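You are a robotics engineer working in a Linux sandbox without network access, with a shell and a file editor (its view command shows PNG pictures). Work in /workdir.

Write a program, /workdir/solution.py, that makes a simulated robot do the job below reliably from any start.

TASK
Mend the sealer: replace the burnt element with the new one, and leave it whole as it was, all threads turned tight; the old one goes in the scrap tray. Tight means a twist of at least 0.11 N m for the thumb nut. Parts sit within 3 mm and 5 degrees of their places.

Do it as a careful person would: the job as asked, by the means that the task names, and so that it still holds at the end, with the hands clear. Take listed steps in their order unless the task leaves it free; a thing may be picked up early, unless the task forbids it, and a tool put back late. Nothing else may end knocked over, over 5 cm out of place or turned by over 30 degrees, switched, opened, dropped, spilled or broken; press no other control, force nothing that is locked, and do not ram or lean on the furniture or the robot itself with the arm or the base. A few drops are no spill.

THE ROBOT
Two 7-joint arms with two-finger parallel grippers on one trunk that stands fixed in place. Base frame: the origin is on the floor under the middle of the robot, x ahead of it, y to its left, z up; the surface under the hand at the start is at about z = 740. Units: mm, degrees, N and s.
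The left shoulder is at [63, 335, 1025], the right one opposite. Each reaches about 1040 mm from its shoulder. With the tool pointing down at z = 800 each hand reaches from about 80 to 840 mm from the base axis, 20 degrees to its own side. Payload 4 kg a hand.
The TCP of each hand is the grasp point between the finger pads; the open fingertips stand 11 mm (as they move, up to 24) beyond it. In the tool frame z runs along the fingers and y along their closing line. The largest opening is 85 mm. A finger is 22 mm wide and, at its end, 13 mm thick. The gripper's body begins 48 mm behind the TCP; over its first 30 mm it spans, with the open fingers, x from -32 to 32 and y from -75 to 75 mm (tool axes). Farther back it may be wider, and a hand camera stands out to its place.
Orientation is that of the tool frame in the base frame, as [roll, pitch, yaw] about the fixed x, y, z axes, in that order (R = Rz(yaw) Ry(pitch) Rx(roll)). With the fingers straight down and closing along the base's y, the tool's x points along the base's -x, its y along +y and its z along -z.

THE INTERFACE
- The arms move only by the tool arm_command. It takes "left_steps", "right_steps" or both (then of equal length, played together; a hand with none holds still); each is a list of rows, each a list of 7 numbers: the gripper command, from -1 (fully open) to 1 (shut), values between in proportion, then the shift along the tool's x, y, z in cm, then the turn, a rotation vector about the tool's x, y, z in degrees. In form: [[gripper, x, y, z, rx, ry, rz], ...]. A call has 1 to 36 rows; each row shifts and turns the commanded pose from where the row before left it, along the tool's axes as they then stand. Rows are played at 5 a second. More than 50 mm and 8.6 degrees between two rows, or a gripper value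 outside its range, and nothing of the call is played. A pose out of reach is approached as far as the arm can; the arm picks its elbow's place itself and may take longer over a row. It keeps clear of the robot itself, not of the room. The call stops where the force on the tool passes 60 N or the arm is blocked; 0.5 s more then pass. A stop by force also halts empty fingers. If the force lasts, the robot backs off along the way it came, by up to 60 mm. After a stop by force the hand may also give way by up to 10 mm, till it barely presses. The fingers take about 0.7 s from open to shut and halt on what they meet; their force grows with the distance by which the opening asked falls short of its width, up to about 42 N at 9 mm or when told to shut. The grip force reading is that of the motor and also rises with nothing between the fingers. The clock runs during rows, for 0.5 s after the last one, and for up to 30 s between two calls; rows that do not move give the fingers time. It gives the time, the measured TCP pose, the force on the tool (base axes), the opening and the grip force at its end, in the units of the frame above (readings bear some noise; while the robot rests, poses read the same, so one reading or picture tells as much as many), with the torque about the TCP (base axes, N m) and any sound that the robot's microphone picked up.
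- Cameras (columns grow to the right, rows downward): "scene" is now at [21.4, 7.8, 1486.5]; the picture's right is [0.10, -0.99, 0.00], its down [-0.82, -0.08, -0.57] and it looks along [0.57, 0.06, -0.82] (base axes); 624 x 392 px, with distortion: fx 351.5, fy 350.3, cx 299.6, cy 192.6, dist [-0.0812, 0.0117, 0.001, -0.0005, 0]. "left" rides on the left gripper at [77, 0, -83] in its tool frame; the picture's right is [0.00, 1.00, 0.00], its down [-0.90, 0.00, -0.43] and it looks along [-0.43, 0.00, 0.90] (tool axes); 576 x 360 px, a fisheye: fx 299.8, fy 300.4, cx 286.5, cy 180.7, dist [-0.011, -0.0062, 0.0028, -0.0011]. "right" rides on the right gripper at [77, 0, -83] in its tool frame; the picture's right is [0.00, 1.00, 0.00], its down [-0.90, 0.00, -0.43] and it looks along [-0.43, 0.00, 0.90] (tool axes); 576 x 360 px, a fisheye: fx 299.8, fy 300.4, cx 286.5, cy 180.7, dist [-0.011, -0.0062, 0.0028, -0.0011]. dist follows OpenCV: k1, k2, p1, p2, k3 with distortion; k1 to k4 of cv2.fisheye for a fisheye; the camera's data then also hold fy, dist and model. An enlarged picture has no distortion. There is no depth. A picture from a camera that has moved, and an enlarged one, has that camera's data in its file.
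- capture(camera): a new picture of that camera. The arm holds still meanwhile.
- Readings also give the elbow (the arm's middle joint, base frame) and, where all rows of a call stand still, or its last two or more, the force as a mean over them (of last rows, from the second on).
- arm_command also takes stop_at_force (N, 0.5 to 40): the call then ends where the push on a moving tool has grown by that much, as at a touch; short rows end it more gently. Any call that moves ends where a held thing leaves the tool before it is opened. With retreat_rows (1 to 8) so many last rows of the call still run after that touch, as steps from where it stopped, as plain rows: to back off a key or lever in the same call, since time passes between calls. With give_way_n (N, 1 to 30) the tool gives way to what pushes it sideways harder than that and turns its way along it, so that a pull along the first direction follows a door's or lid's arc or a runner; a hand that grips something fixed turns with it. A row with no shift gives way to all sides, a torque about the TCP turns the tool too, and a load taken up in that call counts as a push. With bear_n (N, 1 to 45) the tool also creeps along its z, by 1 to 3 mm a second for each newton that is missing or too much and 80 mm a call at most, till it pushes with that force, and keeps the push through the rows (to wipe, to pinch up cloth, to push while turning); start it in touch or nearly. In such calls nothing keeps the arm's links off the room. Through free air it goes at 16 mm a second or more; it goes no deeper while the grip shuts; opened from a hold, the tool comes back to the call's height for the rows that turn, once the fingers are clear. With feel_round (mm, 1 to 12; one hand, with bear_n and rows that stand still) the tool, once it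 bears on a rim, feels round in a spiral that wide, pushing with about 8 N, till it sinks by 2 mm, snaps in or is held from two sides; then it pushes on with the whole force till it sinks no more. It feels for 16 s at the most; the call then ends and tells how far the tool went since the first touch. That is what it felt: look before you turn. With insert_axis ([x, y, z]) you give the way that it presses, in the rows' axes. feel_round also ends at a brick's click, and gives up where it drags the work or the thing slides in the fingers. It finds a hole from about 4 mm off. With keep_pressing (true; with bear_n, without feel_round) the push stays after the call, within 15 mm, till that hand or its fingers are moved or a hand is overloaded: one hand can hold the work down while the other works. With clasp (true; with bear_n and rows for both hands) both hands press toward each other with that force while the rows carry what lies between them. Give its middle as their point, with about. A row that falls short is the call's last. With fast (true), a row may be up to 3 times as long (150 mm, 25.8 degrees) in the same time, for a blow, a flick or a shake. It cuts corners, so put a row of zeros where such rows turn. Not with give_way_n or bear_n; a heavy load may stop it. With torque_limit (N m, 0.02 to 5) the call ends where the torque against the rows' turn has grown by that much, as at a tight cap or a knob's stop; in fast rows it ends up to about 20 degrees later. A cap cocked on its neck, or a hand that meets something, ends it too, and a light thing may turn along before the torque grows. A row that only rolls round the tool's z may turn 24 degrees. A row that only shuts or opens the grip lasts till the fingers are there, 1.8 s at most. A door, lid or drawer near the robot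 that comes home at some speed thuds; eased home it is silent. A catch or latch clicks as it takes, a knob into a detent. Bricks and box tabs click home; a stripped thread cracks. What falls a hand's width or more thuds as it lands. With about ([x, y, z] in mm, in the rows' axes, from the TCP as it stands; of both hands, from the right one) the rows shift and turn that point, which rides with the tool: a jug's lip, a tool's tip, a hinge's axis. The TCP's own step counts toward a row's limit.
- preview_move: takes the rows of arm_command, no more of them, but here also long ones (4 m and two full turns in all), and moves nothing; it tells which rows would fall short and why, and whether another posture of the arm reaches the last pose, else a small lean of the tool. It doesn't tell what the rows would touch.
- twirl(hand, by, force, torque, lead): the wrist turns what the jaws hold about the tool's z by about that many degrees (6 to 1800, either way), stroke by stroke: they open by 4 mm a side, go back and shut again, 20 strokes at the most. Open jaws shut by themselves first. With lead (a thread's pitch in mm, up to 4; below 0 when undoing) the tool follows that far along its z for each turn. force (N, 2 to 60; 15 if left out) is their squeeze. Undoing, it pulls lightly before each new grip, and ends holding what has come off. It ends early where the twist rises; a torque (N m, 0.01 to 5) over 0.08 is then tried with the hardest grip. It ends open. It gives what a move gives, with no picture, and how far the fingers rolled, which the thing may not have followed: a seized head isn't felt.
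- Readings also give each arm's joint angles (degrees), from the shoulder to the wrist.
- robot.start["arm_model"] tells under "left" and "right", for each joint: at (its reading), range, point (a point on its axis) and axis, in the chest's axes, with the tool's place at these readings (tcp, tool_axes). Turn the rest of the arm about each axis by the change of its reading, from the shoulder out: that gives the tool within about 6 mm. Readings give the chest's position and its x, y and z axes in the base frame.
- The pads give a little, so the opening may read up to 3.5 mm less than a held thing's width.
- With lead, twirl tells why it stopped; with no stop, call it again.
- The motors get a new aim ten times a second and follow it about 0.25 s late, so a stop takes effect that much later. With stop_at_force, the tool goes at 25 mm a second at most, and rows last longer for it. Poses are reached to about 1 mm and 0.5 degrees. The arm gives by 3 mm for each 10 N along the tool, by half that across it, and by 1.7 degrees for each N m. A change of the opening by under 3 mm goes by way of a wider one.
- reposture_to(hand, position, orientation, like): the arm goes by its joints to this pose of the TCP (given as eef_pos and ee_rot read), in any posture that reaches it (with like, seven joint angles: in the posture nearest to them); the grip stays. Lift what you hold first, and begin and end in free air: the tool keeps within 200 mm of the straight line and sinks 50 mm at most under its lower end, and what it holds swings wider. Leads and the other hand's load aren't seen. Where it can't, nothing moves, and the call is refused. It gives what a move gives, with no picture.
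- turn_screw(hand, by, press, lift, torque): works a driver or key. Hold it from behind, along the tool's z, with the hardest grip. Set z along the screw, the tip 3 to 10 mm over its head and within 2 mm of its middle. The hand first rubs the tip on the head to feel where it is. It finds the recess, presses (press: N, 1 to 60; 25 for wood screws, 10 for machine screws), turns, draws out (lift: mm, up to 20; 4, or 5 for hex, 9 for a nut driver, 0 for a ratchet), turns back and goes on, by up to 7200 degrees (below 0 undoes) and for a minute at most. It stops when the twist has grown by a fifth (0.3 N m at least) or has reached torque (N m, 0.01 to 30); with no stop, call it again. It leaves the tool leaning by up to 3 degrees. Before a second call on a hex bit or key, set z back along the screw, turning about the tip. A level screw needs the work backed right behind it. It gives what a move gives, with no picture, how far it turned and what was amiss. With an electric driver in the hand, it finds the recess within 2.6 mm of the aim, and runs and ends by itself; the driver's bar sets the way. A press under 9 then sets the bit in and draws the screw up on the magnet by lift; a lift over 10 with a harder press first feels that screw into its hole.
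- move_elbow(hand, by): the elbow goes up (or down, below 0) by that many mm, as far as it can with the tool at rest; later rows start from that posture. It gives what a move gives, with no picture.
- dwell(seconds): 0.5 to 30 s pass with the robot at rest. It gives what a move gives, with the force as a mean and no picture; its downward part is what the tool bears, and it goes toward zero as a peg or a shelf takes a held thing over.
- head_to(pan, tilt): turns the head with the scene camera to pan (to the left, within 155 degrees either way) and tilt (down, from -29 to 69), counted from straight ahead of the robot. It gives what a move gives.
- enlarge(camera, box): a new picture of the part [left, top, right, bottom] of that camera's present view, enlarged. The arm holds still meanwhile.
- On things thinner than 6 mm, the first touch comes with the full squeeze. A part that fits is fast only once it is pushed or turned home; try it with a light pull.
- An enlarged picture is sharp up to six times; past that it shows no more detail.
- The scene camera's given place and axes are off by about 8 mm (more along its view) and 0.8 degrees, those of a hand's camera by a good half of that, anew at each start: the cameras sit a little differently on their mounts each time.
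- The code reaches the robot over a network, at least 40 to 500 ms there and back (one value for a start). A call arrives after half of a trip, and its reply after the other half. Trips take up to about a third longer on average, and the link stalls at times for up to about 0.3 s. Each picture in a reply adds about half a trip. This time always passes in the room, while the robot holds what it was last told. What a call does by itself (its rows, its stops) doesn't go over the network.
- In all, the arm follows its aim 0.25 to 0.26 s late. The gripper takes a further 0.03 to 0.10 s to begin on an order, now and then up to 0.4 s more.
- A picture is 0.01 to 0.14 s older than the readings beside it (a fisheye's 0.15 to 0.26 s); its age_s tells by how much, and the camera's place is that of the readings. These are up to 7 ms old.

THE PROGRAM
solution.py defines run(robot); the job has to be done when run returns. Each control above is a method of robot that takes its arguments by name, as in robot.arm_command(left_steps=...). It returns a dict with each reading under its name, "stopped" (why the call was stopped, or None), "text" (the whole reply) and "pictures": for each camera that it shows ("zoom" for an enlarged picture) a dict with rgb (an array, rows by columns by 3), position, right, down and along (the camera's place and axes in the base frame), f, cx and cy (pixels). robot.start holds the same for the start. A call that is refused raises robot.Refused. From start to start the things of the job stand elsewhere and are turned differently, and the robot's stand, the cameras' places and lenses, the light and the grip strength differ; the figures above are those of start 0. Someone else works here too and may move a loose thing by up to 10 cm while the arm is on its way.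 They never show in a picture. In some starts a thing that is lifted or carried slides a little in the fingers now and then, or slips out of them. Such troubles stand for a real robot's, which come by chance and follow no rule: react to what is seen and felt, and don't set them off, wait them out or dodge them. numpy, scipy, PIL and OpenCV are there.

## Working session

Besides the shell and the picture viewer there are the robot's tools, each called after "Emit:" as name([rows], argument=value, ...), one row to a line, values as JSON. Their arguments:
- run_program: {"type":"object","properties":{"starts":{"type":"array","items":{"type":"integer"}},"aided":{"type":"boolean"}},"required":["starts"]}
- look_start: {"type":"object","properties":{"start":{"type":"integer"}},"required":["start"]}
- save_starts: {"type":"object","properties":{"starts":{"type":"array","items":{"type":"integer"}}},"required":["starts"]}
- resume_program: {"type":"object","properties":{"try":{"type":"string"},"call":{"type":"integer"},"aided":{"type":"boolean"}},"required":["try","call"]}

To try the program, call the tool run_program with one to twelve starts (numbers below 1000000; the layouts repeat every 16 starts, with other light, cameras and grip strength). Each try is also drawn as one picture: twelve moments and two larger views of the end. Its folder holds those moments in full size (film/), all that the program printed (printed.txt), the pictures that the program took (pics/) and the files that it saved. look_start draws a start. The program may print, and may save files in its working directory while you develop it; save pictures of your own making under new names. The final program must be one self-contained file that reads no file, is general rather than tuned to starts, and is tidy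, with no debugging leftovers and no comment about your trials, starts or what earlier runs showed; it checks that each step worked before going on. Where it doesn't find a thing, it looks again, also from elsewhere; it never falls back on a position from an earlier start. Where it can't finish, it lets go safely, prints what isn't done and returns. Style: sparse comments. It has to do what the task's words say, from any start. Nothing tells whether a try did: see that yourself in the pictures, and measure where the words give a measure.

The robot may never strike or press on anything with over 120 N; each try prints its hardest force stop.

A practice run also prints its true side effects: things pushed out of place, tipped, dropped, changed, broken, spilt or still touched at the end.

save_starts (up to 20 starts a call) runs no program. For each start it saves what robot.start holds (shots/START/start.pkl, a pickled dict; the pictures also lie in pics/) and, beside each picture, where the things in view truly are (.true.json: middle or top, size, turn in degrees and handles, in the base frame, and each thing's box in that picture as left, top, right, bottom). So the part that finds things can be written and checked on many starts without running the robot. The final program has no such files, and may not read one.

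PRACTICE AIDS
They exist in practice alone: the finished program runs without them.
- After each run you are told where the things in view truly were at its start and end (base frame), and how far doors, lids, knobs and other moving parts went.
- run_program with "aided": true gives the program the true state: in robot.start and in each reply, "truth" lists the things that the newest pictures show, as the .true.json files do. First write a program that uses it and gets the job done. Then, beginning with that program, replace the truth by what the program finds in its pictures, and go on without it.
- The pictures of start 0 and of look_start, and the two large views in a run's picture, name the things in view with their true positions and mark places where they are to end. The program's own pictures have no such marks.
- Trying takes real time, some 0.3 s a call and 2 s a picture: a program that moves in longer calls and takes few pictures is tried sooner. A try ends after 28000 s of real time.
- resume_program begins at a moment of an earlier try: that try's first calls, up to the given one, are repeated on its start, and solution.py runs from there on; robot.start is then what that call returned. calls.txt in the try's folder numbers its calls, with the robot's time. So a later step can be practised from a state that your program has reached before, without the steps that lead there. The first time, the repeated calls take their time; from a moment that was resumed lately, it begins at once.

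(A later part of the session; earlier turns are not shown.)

```bash
cd /workdir; cat src/30_vision.py src/40_hand.py
```

```text
# ---------------------------------------------------------------- vision

# Colours as runs of (log red/green, log blue/green, log brightness), counted from the table's.
SHADES = dict(
    table=[(0, 0, -1.0), (0, 0, 0.25)],
    teal=[(-0.3, 0.22, -1.0), (-0.28, 0.22, -0.3), (-0.04, 0.17, 0.15)],
    red=[(0.55, 0.06, 0.1), (1.15, 0, -0.2), (0.85, 0, -1.1)],
    orange=[(0.35, -0.22, 0.25), (0.42, -0.36, -0.2), (0.38, -0.28, -1.0)],
    wood=[(0.28, -0.07, 0.3), (0.4, -0.13, -0.35)],
    gold=[(0.12, -0.12, 0.35), (0.38, -0.9, 0), (0.42, -0.7, -0.8), (0.12, -0.35, -1.2), (0.12, -0.45, -0.4)],
    black=[(0.14, 0.12, -0.5), (0.1, 0.1, -2.2)],
    brown=[(0.27, 0.03, -0.45), (0.27, 0.03, -1.4)],
    pale=[(0.13, 0.11, -0.35), (0.13, 0.11, 0.6), (0.18, 0.01, 0.3), (0.18, 0.01, -0.2)])
SHADE_STEP = np.array([0.025, 0.025, 0.1])
SHADE_LOW = np.array([-0.6, -1.2, -2.4])
SHADE_COUNT = np.array([80, 68, 34])


@functools.lru_cache(None)
def colour_table():
    runs = [(k, np.linspace(a, b, 12)) for k, run in enumerate(SHADES.values()) for a, b in zip(run, run[1:])]
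    tree = cKDTree(np.vstack([points for _, points in runs]) / SHADE_STEP)
    cells = np.stack(np.indices(SHADE_COUNT), -1) + SHADE_LOW / SHADE_STEP
    return np.repeat([k for k, _ in runs], 12)[tree.query(cells)[1]]


class View:
    """A hand camera's picture. The mount corrects the camera's stated place on the hand."""

    def __init__(self, picture, tool, gap, mount, tint=None):
        self.tool, self.gap, self.mount = tool, gap, mount
        axes = np.stack([picture['right'], picture['down'], picture['along']], 1)
        self.stated = inv(tool @ CAMERA) @ pose(picture['position'], axes)
        self.focal = np.array([picture['f'], picture.get('fy', picture['f'])])
        self.centre = np.array([picture['cx'], picture['cy']])
        self.fisheye = [*picture['dist'][::-1], 1] if picture.get('model') == 'fisheye' else None
        rgb = cv2.GaussianBlur(picture['rgb'].astype(np.float32), (0, 0), 0.6 if self.fisheye else 0.9)
        self.size = np.array(rgb.shape[1::-1])
        self.lab = cv2.cvtColor(rgb / 255, cv2.COLOR_RGB2Lab) * np.float32([1, 1.5, 1.5])
        log = np.log(rgb + 8)
        shade = np.dstack([log[..., 0] - log[..., 1], log[..., 2] - log[..., 1], log.max(2)])
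        if tint is None:
            green = (shade[..., 0] < -0.04) & (shade[..., 0] > -0.25) & (np.abs(shade[..., 1] + 0.14) < 0.1)
            tint = np.median(shade[green], axis=0) if green.any() else np.array([-0.1, -0.14, 5.3])
        self.tint = tint
        cell = np.clip(np.round((shade - tint - SHADE_LOW) / SHADE_STEP), 0, SHADE_COUNT - 1).astype(int)
        self.classes = colour_table()[cell[..., 0], cell[..., 1], cell[..., 2]]
        self.hidden = np.zeros(rgb.shape[:2], np.uint8)
        for link in moved(tool, finger_solids(gap)):
            outline = cv2.convexHull(self.pixels(skin([link], 12)).clip(-5000, 5000).astype(np.int32))
            cv2.fillConvexPoly(self.hidden, outline, 1)
        self.maps = {}

    def eye(self, mount=None):
        return self.tool @ CAMERA @ (self.mount if mount is None else mount) @ self.stated

    def pixels(self, points, mount=None):
        q = apply(inv(self.eye(mount)), points)
        if self.fisheye:
            r = norm(q[..., :2], axis=-1) + 1e-9
            angle = np.arctan2(r, q[..., 2])
            scale = angle * np.polyval(self.fisheye, np.minimum(angle, 1.3) ** 2) / r
        else:
            scale = 1 / np.maximum(q[..., 2], 1)
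        return self.centre + self.focal * q[..., :2] * scale[..., None]

    def rays(self, pixels):
        q = (pixels - self.centre) / self.focal
        if self.fisheye:
            r = angle = norm(q, axis=-1) + 1e-9
            for _ in range(4):
                angle = np.minimum(r / np.polyval(self.fisheye, angle ** 2), 1.4)
            q = q * (np.tan(angle) / r)[:, None]
        rays = np.c_[q, np.ones(len(q))] @ self.eye()[:3, :3].T
        return rays / norm(rays, axis=1)[:, None]

    def mask(self, colours):
        return np.isin(self.classes, [list(SHADES).index(c) for c in colours]) & (self.hidden == 0)

    def sample(self, image, points):
        """The image's values at the points, and 0 outside it."""
        u, v = np.moveaxis(np.round(self.pixels(points)).astype(int), -1, 0)
        inside = (u >= 0) & (v >= 0) & (u < self.size[0]) & (v < self.size[1])
        return image[v * inside, u * inside] * inside

    def match(self, colours, points):
        """+1 where the points show these colours, -1 where they show others, 0 where they can't be seen."""
        if colours not in self.maps:
            signed = (2 * self.mask(colours).astype(np.float32) - 1) * (1 - self.hidden)
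            self.maps[colours] = cv2.GaussianBlur(signed, (0, 0), self.focal[0] / 400)
        return self.sample(self.maps[colours], points)

    def visible(self, edges, solids):
        sight = self.eye()[:3, 3] - edges[:, :3]
        sight /= norm(sight, axis=1)[:, None]
        first, second = (sight * edges[:, 6:9]).sum(1) > 0, (sight * edges[:, 9:12]).sum(1) > 0
        facing = np.where(edges[:, 12] == OUTLINE, first != second, first | second)
        k = np.flatnonzero(facing & (self.sample(1 - self.hidden, edges[:, :3]) > 0))
        ways = edges[k, None, :3] + sight[k, None] * np.geomspace(1, 110, 22)[:, None]
        return k[distance(solids, ways).min(1, initial=0) > -0.3]

    def find_edges(self, edges, reach):
        """For each sample: the nearest clear edge across it, its normal, pixels per mm, and its strength."""
        uv = self.pixels(edges[:, :3])
        along = self.pixels(edges[:, :3] + 0.1 * edges[:, 3:6]) - uv
        along /= norm(along, axis=1)[:, None] + 1e-9
        normal = along[:, ::-1] * [1, -1]
        scale = self.focal[0] / norm(edges[:, :3] - self.eye()[:3, 3], axis=1)[:, None]
        width = np.maximum(reach * scale, 1.2)
        pitch = np.maximum(width / 12, 0.5)
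        offsets, half = pitch * np.arange(-24, 25), np.maximum(np.maximum(pitch, 0.1 * scale), 0.8)
        step = 0
        for aside in (-1, 0, 1):
            base = uv + aside * along * np.maximum(0.25 * scale, 1)
            for sign in (-1, 1):
                at = base[:, None] + normal[:, None] * (offsets + sign * half)[..., None]
                step = step + sign / 3 * cv2.remap(self.lab, at.astype(np.float32), None, cv2.INTER_LINEAR,
                                                   borderMode=cv2.BORDER_REPLICATE)
        step = norm(step, axis=2)
        before, here, after = step[:, :-2], step[:, 1:-1], step[:, 2:]
        merit = ((here >= before) & (here > after)) * np.sqrt(here) * np.exp(-0.5 * (offsets[:, 1:-1] / width) ** 2)
        best = np.arange(len(edges)), merit.argmax(1)
        a, b, c = before[best], here[best], after[best]
        offset = offsets[:, 1:-1][best] + pitch[:, 0] * np.clip(0.5 * (a - c) / (a - 2 * b + c - 1e-6), -0.5, 0.5)
        return uv + normal * offset[:, None], normal, np.minimum(scale[:, 0], 4), np.minimum(b / 4, 1) ** 2


def colour_score(views, kind, T, nudges=np.zeros((1, 6))):
    turns = Rot.from_rotvec(nudges[:, 3:], degrees=True).as_matrix()
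    total = 0
    for points, colours, sign in kind.probes:
        points = apply(T, points @ turns.transpose(0, 2, 1) + nudges[:, None, :3])
        total = total + sign * sum(view.match(colours, points).mean(1) for view in views)
    return total / len(views) / len(kind.probes)


def match_colours(views, kind, T, spread):
    """Coarse pose by a shrinking random search round T. Returns it with its score (1 at best)."""
    random, spread = np.random.default_rng(0), np.array(spread, float)
    mean, sigma = np.zeros(6), spread
    for _ in range(14):
        nudges = mean + sigma * random.standard_normal((400, 6))
        score = colour_score(views, kind, T, nudges) - 0.005 * ((nudges / (spread + 1e-9)) ** 2).sum(1)
        best = nudges[np.argsort(-score)[:25]]
        mean, sigma = best.mean(0), 0.8 * best.std(0) + 0.25 * sigma
    return T @ nudge(mean), colour_score(views, kind, T @ nudge(mean))[0]


def match_edges(views, kind, T, freedom, axes=None, others=(), reaches=(2, 1.2, 0.7, 0.4), mount_freedom=(0,) * 6):
    """Fine pose by least squares on edges. Returns it with the share of its edges that were found.

    The freedoms are the spreads allowed along and about the axes (the thing's own if none are given).
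    """
    frame = T if axes is None else placed(axes, T[:3, 3])
    local, mount = inv(frame) @ T, views[0].mount
    sigma, x = np.array([*freedom, *mount_freedom], float), np.zeros(12)
    free = np.flatnonzero(sigma)

    def misses(x):
        T, M = frame @ nudge(x[:6]) @ local, mount @ nudge(x[6:])
        return np.concatenate([((view.pixels(apply(T, kind.edges[k, :3]), M) - uv) * normal).sum(1) / scale
                               for view, k, uv, normal, scale, _ in found])

    for reach in reaches:
        edges, solids = moved_edges(T, kind.edges), moved(T, kind.solids) + list(others)
        seen = [(view, view.visible(edges, solids)) for view in views]
        found = [(view, k, *view.find_edges(edges[k], reach)) for view, k in seen if len(k)]
        if sum(len(k) for _, k in seen) < 15:
            return T, 0.0
        strength = np.concatenate([f[5] for f in found])
        blank = np.concatenate([kind.edges[f[1], 12] == BLANK for f in found])
        miss = misses(x)
        slope = np.stack([(misses(x + 0.01 * np.eye(12)[k]) - miss) / 0.01 for k in free], 1)
        change = np.zeros(len(free))
        for limit in np.array([1, 0.5, 0.5, 0.5]) * reach:
            weight = 4 * strength * ~blank / (1 + ((miss + slope @ change) / limit) ** 2) ** 2
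            change = -np.linalg.solve(slope.T @ (slope * weight[:, None]) + np.diag(sigma[free] ** -2),
                                      slope.T @ (weight * miss) + x[free] / sigma[free] ** 2)
        x[free] += change
        T = frame @ nudge(x[:6]) @ local
        for view in views:
            view.mount = mount @ nudge(x[6:])
    hit = strength * np.exp(-0.5 * (misses(x) / np.where(blank, 0.8, 0.35)) ** 2)
    return T, float(hit[~blank].mean() - 2 * hit[blank].sum() / len(hit))


def levelled(T, kind):
    """The nearest attitude in which the thing rests on a flat surface."""
    if kind.small and abs(T[2, 2]) < 0.7:
        return swung(T, T[:3, 2], T[:3, 2] * [1, 1, 0])
    axis = T[:3, 0] if not kind.small and abs(T[2, 0]) > abs(T[2, 2]) else T[:3, 2]
    return swung(T, axis, UP * np.sign(axis[2]))


def recognise(views, kind, guess, others=()):
    """The thing's pose near the guess, from two close views, in whichever attitude fits best; or None."""
    if kind.small:
        place = match_colours(views, kind, guess, (9, 9, 9, 0, 0, 0))[0][:3, 3]
        turns = [turn(), turn(x=180)] + [turn(z=a) @ turn(y=90) for a in range(0, 360, 30)]
        starts, freedom = [placed(R, place) for R in turns], (2, 2, 2, 8, 8, 0)
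    else:
        T = shift(*guess[:3, 3]) @ turn(z=heading(guess[:3, 1]) - 90) @ turn(x=90 - between(guess[:3, 1], UP))
        if kind is COVER and guess[2, 2] < 0:
            T = T @ turn(z=180)
        T = match_colours(views, kind, T, (6, 12, 9, 5, 8 * (kind is COVER), 3))[0]
        turns = [turn(), turn(x=180)] + ([] if kind is COVER else [turn(y=90), turn(y=-90)])
        starts, freedom = [T @ shift(z=z) @ R for R in turns for z in (0, -3, 3)], (2, 3, 3, 2, 6, 1)
    fits = [match_edges(views, kind, start, freedom, others=others) for start in [guess] + starts]
    T, quality = max(fits, key=lambda fit: fit[1] + 0.05 * (between(fit[0][:3, 2], guess[:3, 2]) < 40))
    flat, flat_quality = match_edges(views, kind, levelled(T, kind), (2, 2, 2, 0, 0, 3), np.eye(4), others, (1, 0.6, 0.4))
    if flat_quality > quality - 0.04:
        T, quality = flat, flat_quality
    return T if quality > 0.3 and shows_colour(views, kind, T) else None


def shows_colour(views, kind, T):
    return max(view.match(kind.colours, apply(T, kind.probes[0][0])).mean() for view in views) > -0.3


def sightings(view, kind, ground, height):
    """Rough poses of all that looks like this kind in a wide view, resting on the ground solids, with scores."""
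    count, labels = cv2.connectedComponents(view.mask(kind.colours).astype(np.uint8))
    eye, found = view.eye()[:3, 3], []
    size = np.ptp(kind.probes[0][0], axis=0)[1] + 6
    for label in np.flatnonzero(np.bincount(labels.ravel(), minlength=count)[1:] >= 12) + 1:
        pixels = np.argwhere(labels == label)[:, ::-1]
        rays = view.rays(pixels[::len(pixels) // 400 + 1])
        way = eye + rays.mean(0) * np.arange(60, 1000, 2.0)[:, None]
        hits = way[distance(ground, way) < height]
        if not len(hits) or rays[:, 2].max() > -0.2:
            continue
        blob = (eye + rays * ((hits[0, 2] - eye[2]) / rays[:, 2:]))[:, :2]
        axis = np.linalg.eigh(np.cov(blob.T))[1][:, 1]
        if not 0.3 * size < np.ptp(blob @ axis) < (3 if kind.small else 1.6) * size:
            continue
        seed = shift(*blob.mean(0), hits[0, 2]) @ turn(z=heading(axis) - 90)
        if kind is SEALER:
            seed = raised(seed, -height)
        spread = (4, 4, 0, 0, 0, 0) if kind.small else (5, 25, 4, 2 * (kind not in (SEALER, TRAY)), 0, 3)
        ways = (0, 180) if kind in (SEALER, COVER) else (0,)
        found.append(max((match_colours([view], kind, seed @ turn(z=a), spread) for a in ways), key=lambda f: f[1]))
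    return sorted(found, key=lambda f: -f[1])


# ---------------------------------------------------------------- one arm

class Retry(Exception):
    """A step went wrong; it can be tried again."""


class GiveUp(Exception):
    """A step can't be done."""


class Hand:
    def __init__(self, robot, side):
        self.robot, self.side = robot, side
        self.outward = 1 if side == 'left' else -1
        self.shoulder = np.array([63.0, 335.0 * self.outward])
        self.read(robot.start)
        self.aim, self.opening = self.at, 85
        self.load, self.grip = None, None
        self.mount, self.tint, self.sealer = np.eye(4), None, None
        self.lens = View(robot.start['pictures'][side], self.at, self.gap, self.mount)

    def read(self, reply):
        get = lambda name: reply[f'{self.side}_{name}']
        self.at = pose(get('eef_pos'), Rot.from_euler('xyz', get('ee_rot'), degrees=True).as_matrix())
        self.force = np.array(reply.get(f'{self.side}_mean force', get('force')), float)
        self.twist, self.gap, self.text = get('wrist_torque')[2], get('finger_gap'), reply['text']
        return reply

    def stretch(self, *poses):
        return max(norm(T[:2, 3] - self.shoulder) for T in poses)

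    def split(self, T):
        """Place, yaw and tilt. The wrist can't turn the camera past the shoulder, so yaw counts on from there."""
        x, y, z, w = Rot.from_matrix((T @ DOWN)[:3, :3]).as_quat()
        bearing = heading(T[:2, 3] - self.shoulder)
        yaw = bearing + (2 * heading((w, z)) - bearing) % 360
        tilt = Rot.from_matrix((turn(z=-yaw) @ T @ DOWN)[:3, :3]).as_rotvec(degrees=True)
        return np.array([*T[:3, 3], yaw, *tilt[:2]])

    def wrist_allows(self, T):
        return 16 < self.split(T)[3] - heading(T[:2, 3] - self.shoulder) < 344

    def steps(self, start, goal, step, swing=7.5):
        a, b = self.split(start), self.split(goal)
        count = max(1, int(np.ceil(max(norm(b[:3] - a[:3]) / step, norm(b[3:] - a[3:]) / swing))))
        return [shift(*c[:3]) @ turn(z=c[3]) @ turn(*c[4:]) @ DOWN for c in np.linspace(a, b, count + 1)[1:]]

    def row(self, start, end):
        change = inv(start) @ end
        spin = Rot.from_matrix(change[:3, :3]).as_rotvec(degrees=True)
        return [round(float(v), 5) for v in (1 - 2 * self.opening / 85, *change[:3, 3] / 10, *spin)]

    def reaches(self, way):
        poses = [self.aim]
        for goal in way:
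            poses += self.steps(poses[-1], goal, 150, 45)
        rows = [self.row(a, b) for a, b in zip(poses, poses[1:])]
        try:
            return 'fall short' not in self.robot.preview_move(**{f'{self.side}_steps': rows})['text']
        except self.robot.Refused:
            return False

    def move(self, *legs, step=40, **how):
        """Plays the legs: a pose to go to, a finger opening, or None for a pause. True if a set limit stopped it."""
        rows = []
        for leg in legs:
            poses = [self.aim]
            if np.ndim(leg) == 2:
                change = inv(self.aim) @ leg
                roll = self.split(self.aim)[3] - self.split(leg)[3]
                if norm(change[:3, 3]) < 4 and change[2, 2] > 0.9997 and abs(roll) > 8:
                    count = int(np.ceil(abs(roll) / 23))
                    poses += [self.aim @ turn(z=roll * (k + 1) / count) for k in range(count)]
                poses += self.steps(poses[-1], leg, step)
            else:
                self.opening = self.opening if leg is None else min(float(leg), 85)
                poses.append(self.aim)
            rows += [self.row(a, b) for a, b in zip(poses, poses[1:])]
            self.aim = poses[-1]
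        return any(self.play(rows[k:k + 36], how) for k in range(0, len(rows), 36))

    def play(self, rows, how):
        stopped = self.read(self.robot.arm_command(**{f'{self.side}_steps': rows}, **how))['stopped']
        short = 'out of reach' in self.text
        if stopped or short or 'bear_n' in how:
            give = self.at[:3, :3].T @ self.force * [0.15, 0.15, 0.3]
            self.aim = self.at @ shift(*-give * (norm(self.force) > 2.5))
            self.opening = 85 * (1 - rows[-1][0]) / 2
        if self.load and self.gap < 1.5:
            part, self.load = self.load, None
            part.pose, part.sure, part.lost = self.at @ self.grip, False, True
            raise Retry(f'the {part.name} slipped out')
        if short or (stopped and not how):
            raise Retry('the arm was stopped' if stopped else 'a pose was out of reach')
        return bool(stopped)

    def settle(self, goal, step=15, tolerance=0.5):
        """Goes to the goal and corrects the aim until the measured pose agrees."""
        for _ in range(7):
            self.move(goal, None, step=step)
            error = inv(goal) @ self.at
            spin = Rot.from_matrix(error[:3, :3]).as_rotvec(degrees=True)
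            if norm(error[:3, 3] * [1, 1, 0.6]) < tolerance and norm(spin) < 0.7 * tolerance:
                break
            self.aim = goal @ nudge(0.5 * np.r_[error[:3, 3], spin])
        self.aim = goal if norm(error[:3, 3]) < tolerance else self.aim

    def rest(self):
        self.read(self.robot.dwell(seconds=0.5))

    def look(self, points=None):
        """A picture taken at rest: the whole view, or enlarged round the points."""
        for _ in range(3):
            before = self.at
            if points is None:
                picture = self.read(self.robot.capture(camera=self.side))['pictures'][self.side]
            else:
                self.lens.tool, self.lens.mount = self.at, self.mount
                pixels = self.lens.pixels(points)
                low = np.clip(pixels.min(0) - 8, 0, self.lens.size - 60)
                high = np.clip(pixels.max(0) + 8, low + 60, self.lens.size)
                box = [int(v) for v in (*low, *high)]
                picture = self.read(self.robot.enlarge(camera=self.side, box=box))['pictures']['zoom']
            if norm(self.at[:3, 3] - before[:3, 3]) < 0.25:
                break
            self.rest()
        view = View(picture, self.at, self.gap, self.mount, self.tint)
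        self.tint = view.tint
        return view
```

```bash
cd /workdir; cat src/50_job.py
```

```text
# ---------------------------------------------------------------- the job

class Part:
    def __init__(self, name, kind, seat=None):
        self.name, self.kind, self.seat = name, kind, seat
        self.pose = None
        self.sure = False  # the pose was measured from close by
        self.lost = False  # the pose is only where it was last held
        self.fast = False  # turned tight or clicked home


def vantage(target, yaw, where, lean=0):
    """The tool pose from which the target lies at `where` in the tool's frame."""
    return shift(*target) @ down(yaw, lean) @ shift(*-np.array(where, float))


def around(T, kind, margin):
    box = grid(*zip(kind.outline.min(0) - margin, kind.outline.max(0) + margin), step=60)
    return apply(T, box)


def upright(T, limit=12):
    return between(T[:3, 2], UP) < limit


class Workbench:
    """Knows where things are, and moves the hands among them."""

    ROOM_CORNER, ROOM_CELL = np.array([-400.0, -480.0]), 3.0

    def __init__(self, robot):
        self.hands = [Hand(robot, 'right'), Hand(robot, 'left')]
        self.hand = self.hands[0]
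        self.clips = [Part('cover clip', CLIP, seat) for seat in CLIP_SEATS]
        self.nuts = [Part('thumb nut', NUT, seat) for seat in NUT_SEATS]
        self.cover = Part('cover', COVER, COVER_SEAT)
        self.old, self.new = Part('burnt element', OLD, ELEMENT_SEAT), Part('new element', NEW, ELEMENT_SEAT)
        self.tray = Part('scrap tray', TRAY)
        self.parts = [*self.clips, *self.nuts, self.cover, self.old, self.new, self.tray]
        self.room, self.attempt = None, 0

    @property
    def sealer(self):
        return self.hand.sealer

    def seat(self, part):
        return self.sealer @ part.seat

    def obstacles(self, but=None, strict=False):
        solids = moved(self.sealer, [TABLE] + HOUSING + BEHIND * strict)
        for part in self.parts:
            if part.pose is not None and not part.lost and part is not but and part is not self.hand.load:
                solids += moved(part.pose, part.kind.solids)
        return solids

    def room_at(self, points):
        """How much bare table there is round each point."""
        cells = np.round((apply(inv(self.sealer), points)[:, :2] - self.ROOM_CORNER) / self.ROOM_CELL).astype(int)
        return self.room[tuple(np.clip(cells, 0, np.array(self.room.shape) - 1).T)]

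    def clear(self, T, opening, part=None, strict=True):
        """Whether the hand fits there; if strict, it also keeps off whatever isn't bare table."""
        points = apply(T, hand_points(opening))
        if not self.hand.wrist_allows(T) or distance(self.obstacles(part, strict), points).min() < 0.3:
            return False
        low = points[points[:, 2] < self.sealer[2, 3] + 30]
        if not strict or self.room is None or not len(low):
            return True
        if part is not None and part is not self.hand.load:
            level = np.c_[low[:, :2], np.full(len(low), part.pose[2, 3])]
            low = low[distance(moved(part.pose, part.kind.solids), level) > 22]
        return bool((self.room_at(low) > 3).all())

    def routes(self, goal, opening, strict):
        """Clear ways to the goal: straight, or across at some height, or by the front of the sealer."""
        hand, start = self.hand, self.hand.aim
        points = hand_points(opening)
        if hand.load:
            points = np.vstack([points, apply(hand.grip, hand.load.kind.outline[::2])])
        solids = self.obstacles(strict=strict)
        padded = solids + moved(raised(self.sealer, 22), [TABLE])

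        def free(a, b, solids, margin):
            return all(distance(solids, apply(T, points)).min() > margin for T in [a] + hand.steps(a, b, 18, 12))

        if free(start, goal, padded, 8):
            yield [start, goal]
        front = apply(self.sealer, (-170, 0, 0))
        for detour in (False, True):
            for height in min(start[2, 3], goal[2, 3]) + np.array([0, 12, 25, 40, 60, 85, 115, 150, 200]):
                a, b = raised(start, height - start[2, 3]), raised(goal, height - goal[2, 3])
                way = [a, placed(a, (*front[:2], height)), placed(b, (*front[:2], height)), b] if detour else [a, b]
                if all(free(p, q, padded, 8) for p, q in zip(way, way[1:])) and free(b, goal, solids, 0) \
                        and (height >= start[2, 3] or free(start, a, solids, 0)):
                    yield way + [goal]
                    break

    def travel(self, goal, opening=None, then=(), strict=True):
        """Goes to the goal if it, and the poses meant to follow, can be reached. True if so."""
        hand = self.hand
        opening = hand.opening if opening is None or hand.load else opening
        gap = round(hand.gap) if hand.load else round(opening)
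        if not self.clear(goal, gap, strict=False):
            return False
        for way in self.routes(goal, gap, strict):
            if hand.reaches(way + list(then)):
                way = [b for a, b in zip([hand.aim] + way, way[:1] + way[1:]) if b is way[0] or not np.allclose(a, b)]
                fingers = [opening] if opening != hand.opening else []
                hand.move(way[0], *fingers, *way[1:], None, None, step=22 if hand.load else 40)
                return True
        return False

    def yaws(self, along=None):
        """Yaws to try: square to the sealer, or along the given heading, first; least wrist travel first."""
        hand = self.hand
        base = heading(self.sealer[:3, 0]) if along is None else along
        now = hand.split(hand.aim)[3]
        travel = lambda a: abs(hand.split(placed(down(base + a), hand.aim[:3, 3]))[3] - now)
        first = sorted((0, 90, 180, 270) if along is None else (0, 180), key=travel)
        first = first[self.attempt % len(first):] + first[:self.attempt % len(first)]
        return [base + a for a in first + sorted(set(range(0, 360, 30)) - set(first), key=travel)]

    def overlook(self):
        for height in (320, 280, 240):
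            for yaw in (0, 30, -30):
                goal = self.sealer @ placed(down(yaw), (-205, 10 * self.hand.outward, height))
                if self.travel(goal, 85):
                    return
        raise Retry('no way to a view of the table')

    def retire(self, hand):
        hand.move(placed(down(140 * hand.outward), (190, 500 * hand.outward, 1130)))

    def use(self, *poses):
        """Changes hands if the poses are a stretch for this one and nearer to the other."""
        other = self.hands[self.hand is self.hands[0]]
        stretch = self.hand.stretch(*poses)
        if stretch > 625 and other.stretch(*poses) < stretch - 25 and not self.hand.load:
            self.change_hands()

    def change_hands(self):
        self.overlook()
        self.retire(self.hand)
        self.hand = self.hands[self.hand is self.hands[0]]
        self.overlook()

    # ---- finding things

    def find_sealer(self):
        self.retire(self.hands[1])
        ground = moved(shift(z=TABLE_HEIGHT), [TABLE])
        for place in ((380, -100), (380, 100), (380, -250), (250, -100)):
            self.hand.move(placed(down(heading(place - self.hand.shoulder) - 35), (*place, 1120)), None)
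            for T, score in sightings(self.hand.look(), SEALER, ground, 72)[:1]:
                if score > 0.4:
                    for hand in self.hands:
                        hand.sealer = T
                    self.assume_seated()
                    return
        raise Retry('the sealer was not found')

    def assume_seated(self):
        for part in (*self.clips, *self.nuts, self.cover, self.old):
            part.pose, part.sure = self.seat(part), True

    def calibrate(self):
        """Finds the sealer's exact pose and the camera's true place on the hand from views all round."""
        hand, views, poses = self.hand, [], []
        for yaw, lean in ((0, -12), (90, 0), (180, 22), (270, 0), (0, 12))[::-hand.outward]:
            for more, share, height in ((m, s, h) for h in (125, 105) for s in (1, 0.4) for m in (0, 30, -30)):
                goal = self.sealer @ vantage((-12, 0, 70), yaw + more, (-5, 0, height + 8 * self.attempt), lean * share)
                if self.travel(goal, 85):
                    view = hand.look(apply(self.sealer, grid((-60, 30), (-130, 130), (60, 90), step=90)))
                    T = match_colours([view], SEALER, self.sealer, (10, 10, 8, 0, 0, 2))[0]
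                    T, quality = match_edges([view], SEALER, T, (5, 5, 5, 1, 1, 2), reaches=(4, 3, 2, 1, 0.5))
                    if quality > 0.4:
                        views.append(view)
                        poses.append(T)
                    break
        if len(views) < 4:
            raise Retry('too few good views of the sealer')
        A = np.vstack([np.c_[np.eye(3), -view.tool[:3, :3]] for view in views] + [np.c_[np.zeros((3, 3)), 0.1 * np.eye(3)]])
        fit = np.linalg.lstsq(A, np.r_[np.ravel([T[:3, 3] for T in poses]), 0, 0, 0], rcond=None)[0]
        for view in views:
            view.mount = shift(*fit[3:]) @ hand.mount
        T = shift(*fit[:3]) @ turn(z=heading(sum(T[:3, 0] for T in poses)))
        T, quality = match_edges(views, SEALER, T, (5, 5, 5, 0, 0, 2), reaches=(4, 3, 2, 1.2, 0.7, 0.4, 0.4),
                                 mount_freedom=(4, 4, 4, 0.6, 0.6, 0.6))
        hand.sealer = T
        if quality < 0.5:
            raise Retry('the views of the sealer do not agree')
        hand.mount = views[0].mount
        self.assume_seated()

    def survey(self):
        """Looks over the table: where the tray is, and where there is room."""
        self.overlook()
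        view = self.hand.look()
        cells = np.stack(np.indices((180, 320)), -1) * self.ROOM_CELL + self.ROOM_CORNER
        bare = view.sample(view.mask(('table',)).astype(np.uint8), apply(self.sealer, np.dstack([cells, 0 * cells[..., 0]])))
        bare = cv2.morphologyEx(bare.astype(np.uint8), cv2.MORPH_CLOSE, np.ones((3, 3), np.uint8))
        self.room = cv2.distanceTransform(np.pad(bare, 1), cv2.DIST_L2, 5)[1:-1, 1:-1] * self.ROOM_CELL
        self.note_tray(sightings(view, TRAY, moved(self.sealer, [TABLE]), 12))
        return view

    def note_tray(self, found):
        for T, score in found[:1]:
            if score > 0.5:
                self.tray.pose = placed(T, (*T[:2, 3], self.sealer[2, 3] + 12))
                return True
        return False

    def lookouts(self, near):
        """Wide views: from the front, from all round the given place, then further along the table."""
        yield self.survey()
        ground = (*near[:2, 3], self.sealer[2, 3])
        places = [(ground, yaw) for yaw in (90, 180, 270, 0)]
        places += [(apply(self.sealer, (x, y, 0)), yaw) for x, y, yaw in
                   ((-110, -260, 90), (40, -60, 90), (40, 60, 270), (-110, 260, 270), (-200, 0, 180))]
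        for target, yaw in places:
            self.use(shift(*target))
            goals = (vantage(target, heading(self.sealer[:3, 0]) + yaw + more, (10, 0, height))
                     for height in (220, 180, 270) for more in (0, 35, -35))
            if any(self.travel(goal, 85) for goal in goals):
                yield self.hand.look()

    def guesses(self, part):
        if part.pose is not None and not part.lost:
            yield part.pose
        near = self.sealer @ shift(x=-150) if part.pose is None else part.pose
        part.lost, tried = True, []
        for view in self.lookouts(near):
            found = sightings(view, part.kind, self.obstacles(part), 8)
            for T, score in sorted(found, key=lambda f: apart(f[0], near) / 1500 - f[1])[:5]:
                if score > 0.4 and apart(T, near) < 450 and not self.is_twin(part, T) \
                        and sum(apart(T, before) < 15 for before in tried) < 2:
                    tried.append(T)
                    yield T

    def is_twin(self, part, T):
        return any(other is not part and other.kind is part.kind and not other.lost and apart(other.pose, T) < 13
                   for other in self.parts)

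    def inspect(self, part, guess):
        """Two close views of what is at the guess; the part's pose, if it is the part."""
        hand, kind, place = self.hand, part.kind, guess[:3, 3]
        ahead, height, opening = (14, 62, 36) if kind.small else (-12, 122, 85)
        others = self.obstacles(part)

        def in_sight(T):
            sight = np.linspace(place + 6 * UP, (T @ CAMERA)[:3, 3], 30)[3:]
            return distance(others, sight).min() > 3

        for strict, more in ((True, 0), (True, 45), (False, 20), (False, 90)):
            for yaw in self.yaws(None if kind.small else heading(guess[:3, 1])):
                pair = [vantage(place, yaw, (ahead, side, height + more)) for side in (-33, 33)]
                pair.sort(key=lambda T: apart(T, hand.aim))
                if all(in_sight(T) and self.clear(T @ shift(z=9), opening, strict=strict) for T in pair) \
                        and self.travel(pair[0], opening, pair[1:], strict):
                    points = around(shift(*place), kind, 13) if kind.small else around(guess, kind, 12)
                    views = [hand.look(points)]
                    hand.move(pair[1], None, None, step=25)
                    views.append(hand.look(points))
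                    return recognise(views, kind, guess, others)
        return None

    def locate(self, part):
        if part.sure:
            return
        for guess in self.guesses(part):
            self.use(guess)
            T = self.inspect(part, guess)
            if T is not None and not self.is_twin(part, T):
                part.pose, part.sure, part.lost = T, True, False
                return
        raise Retry(f'the {part.name} was not found')

    def offset(self, part, T):
        """How far the part is aside of the pose T and above it."""
        return apart(part.pose, T), part.pose[2, 3] - T[2, 3]

    def seated(self, part):
        aside, above = self.offset(part, self.seat(part))
        if part.kind.small:
            return aside < 2.5 and abs(above) < 2 and upright(part.pose, 5)
        skew = between(part.pose[:3, 1], self.sealer[:3, 1])
        skew = min(skew, 180 - skew) if part.kind is NEW else skew
        return aside < 2.5 and abs(above) < 2 and skew < 1.5 and upright(part.pose, 5)

    def on_post(self, part):
        """Whether a nut or clip is on its stud or pin, however loosely."""
        aside, above = self.offset(part, self.seat(part))
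        return part.kind.small and aside < 2.5 and -3 < above < 11 and upright(part.pose)
```

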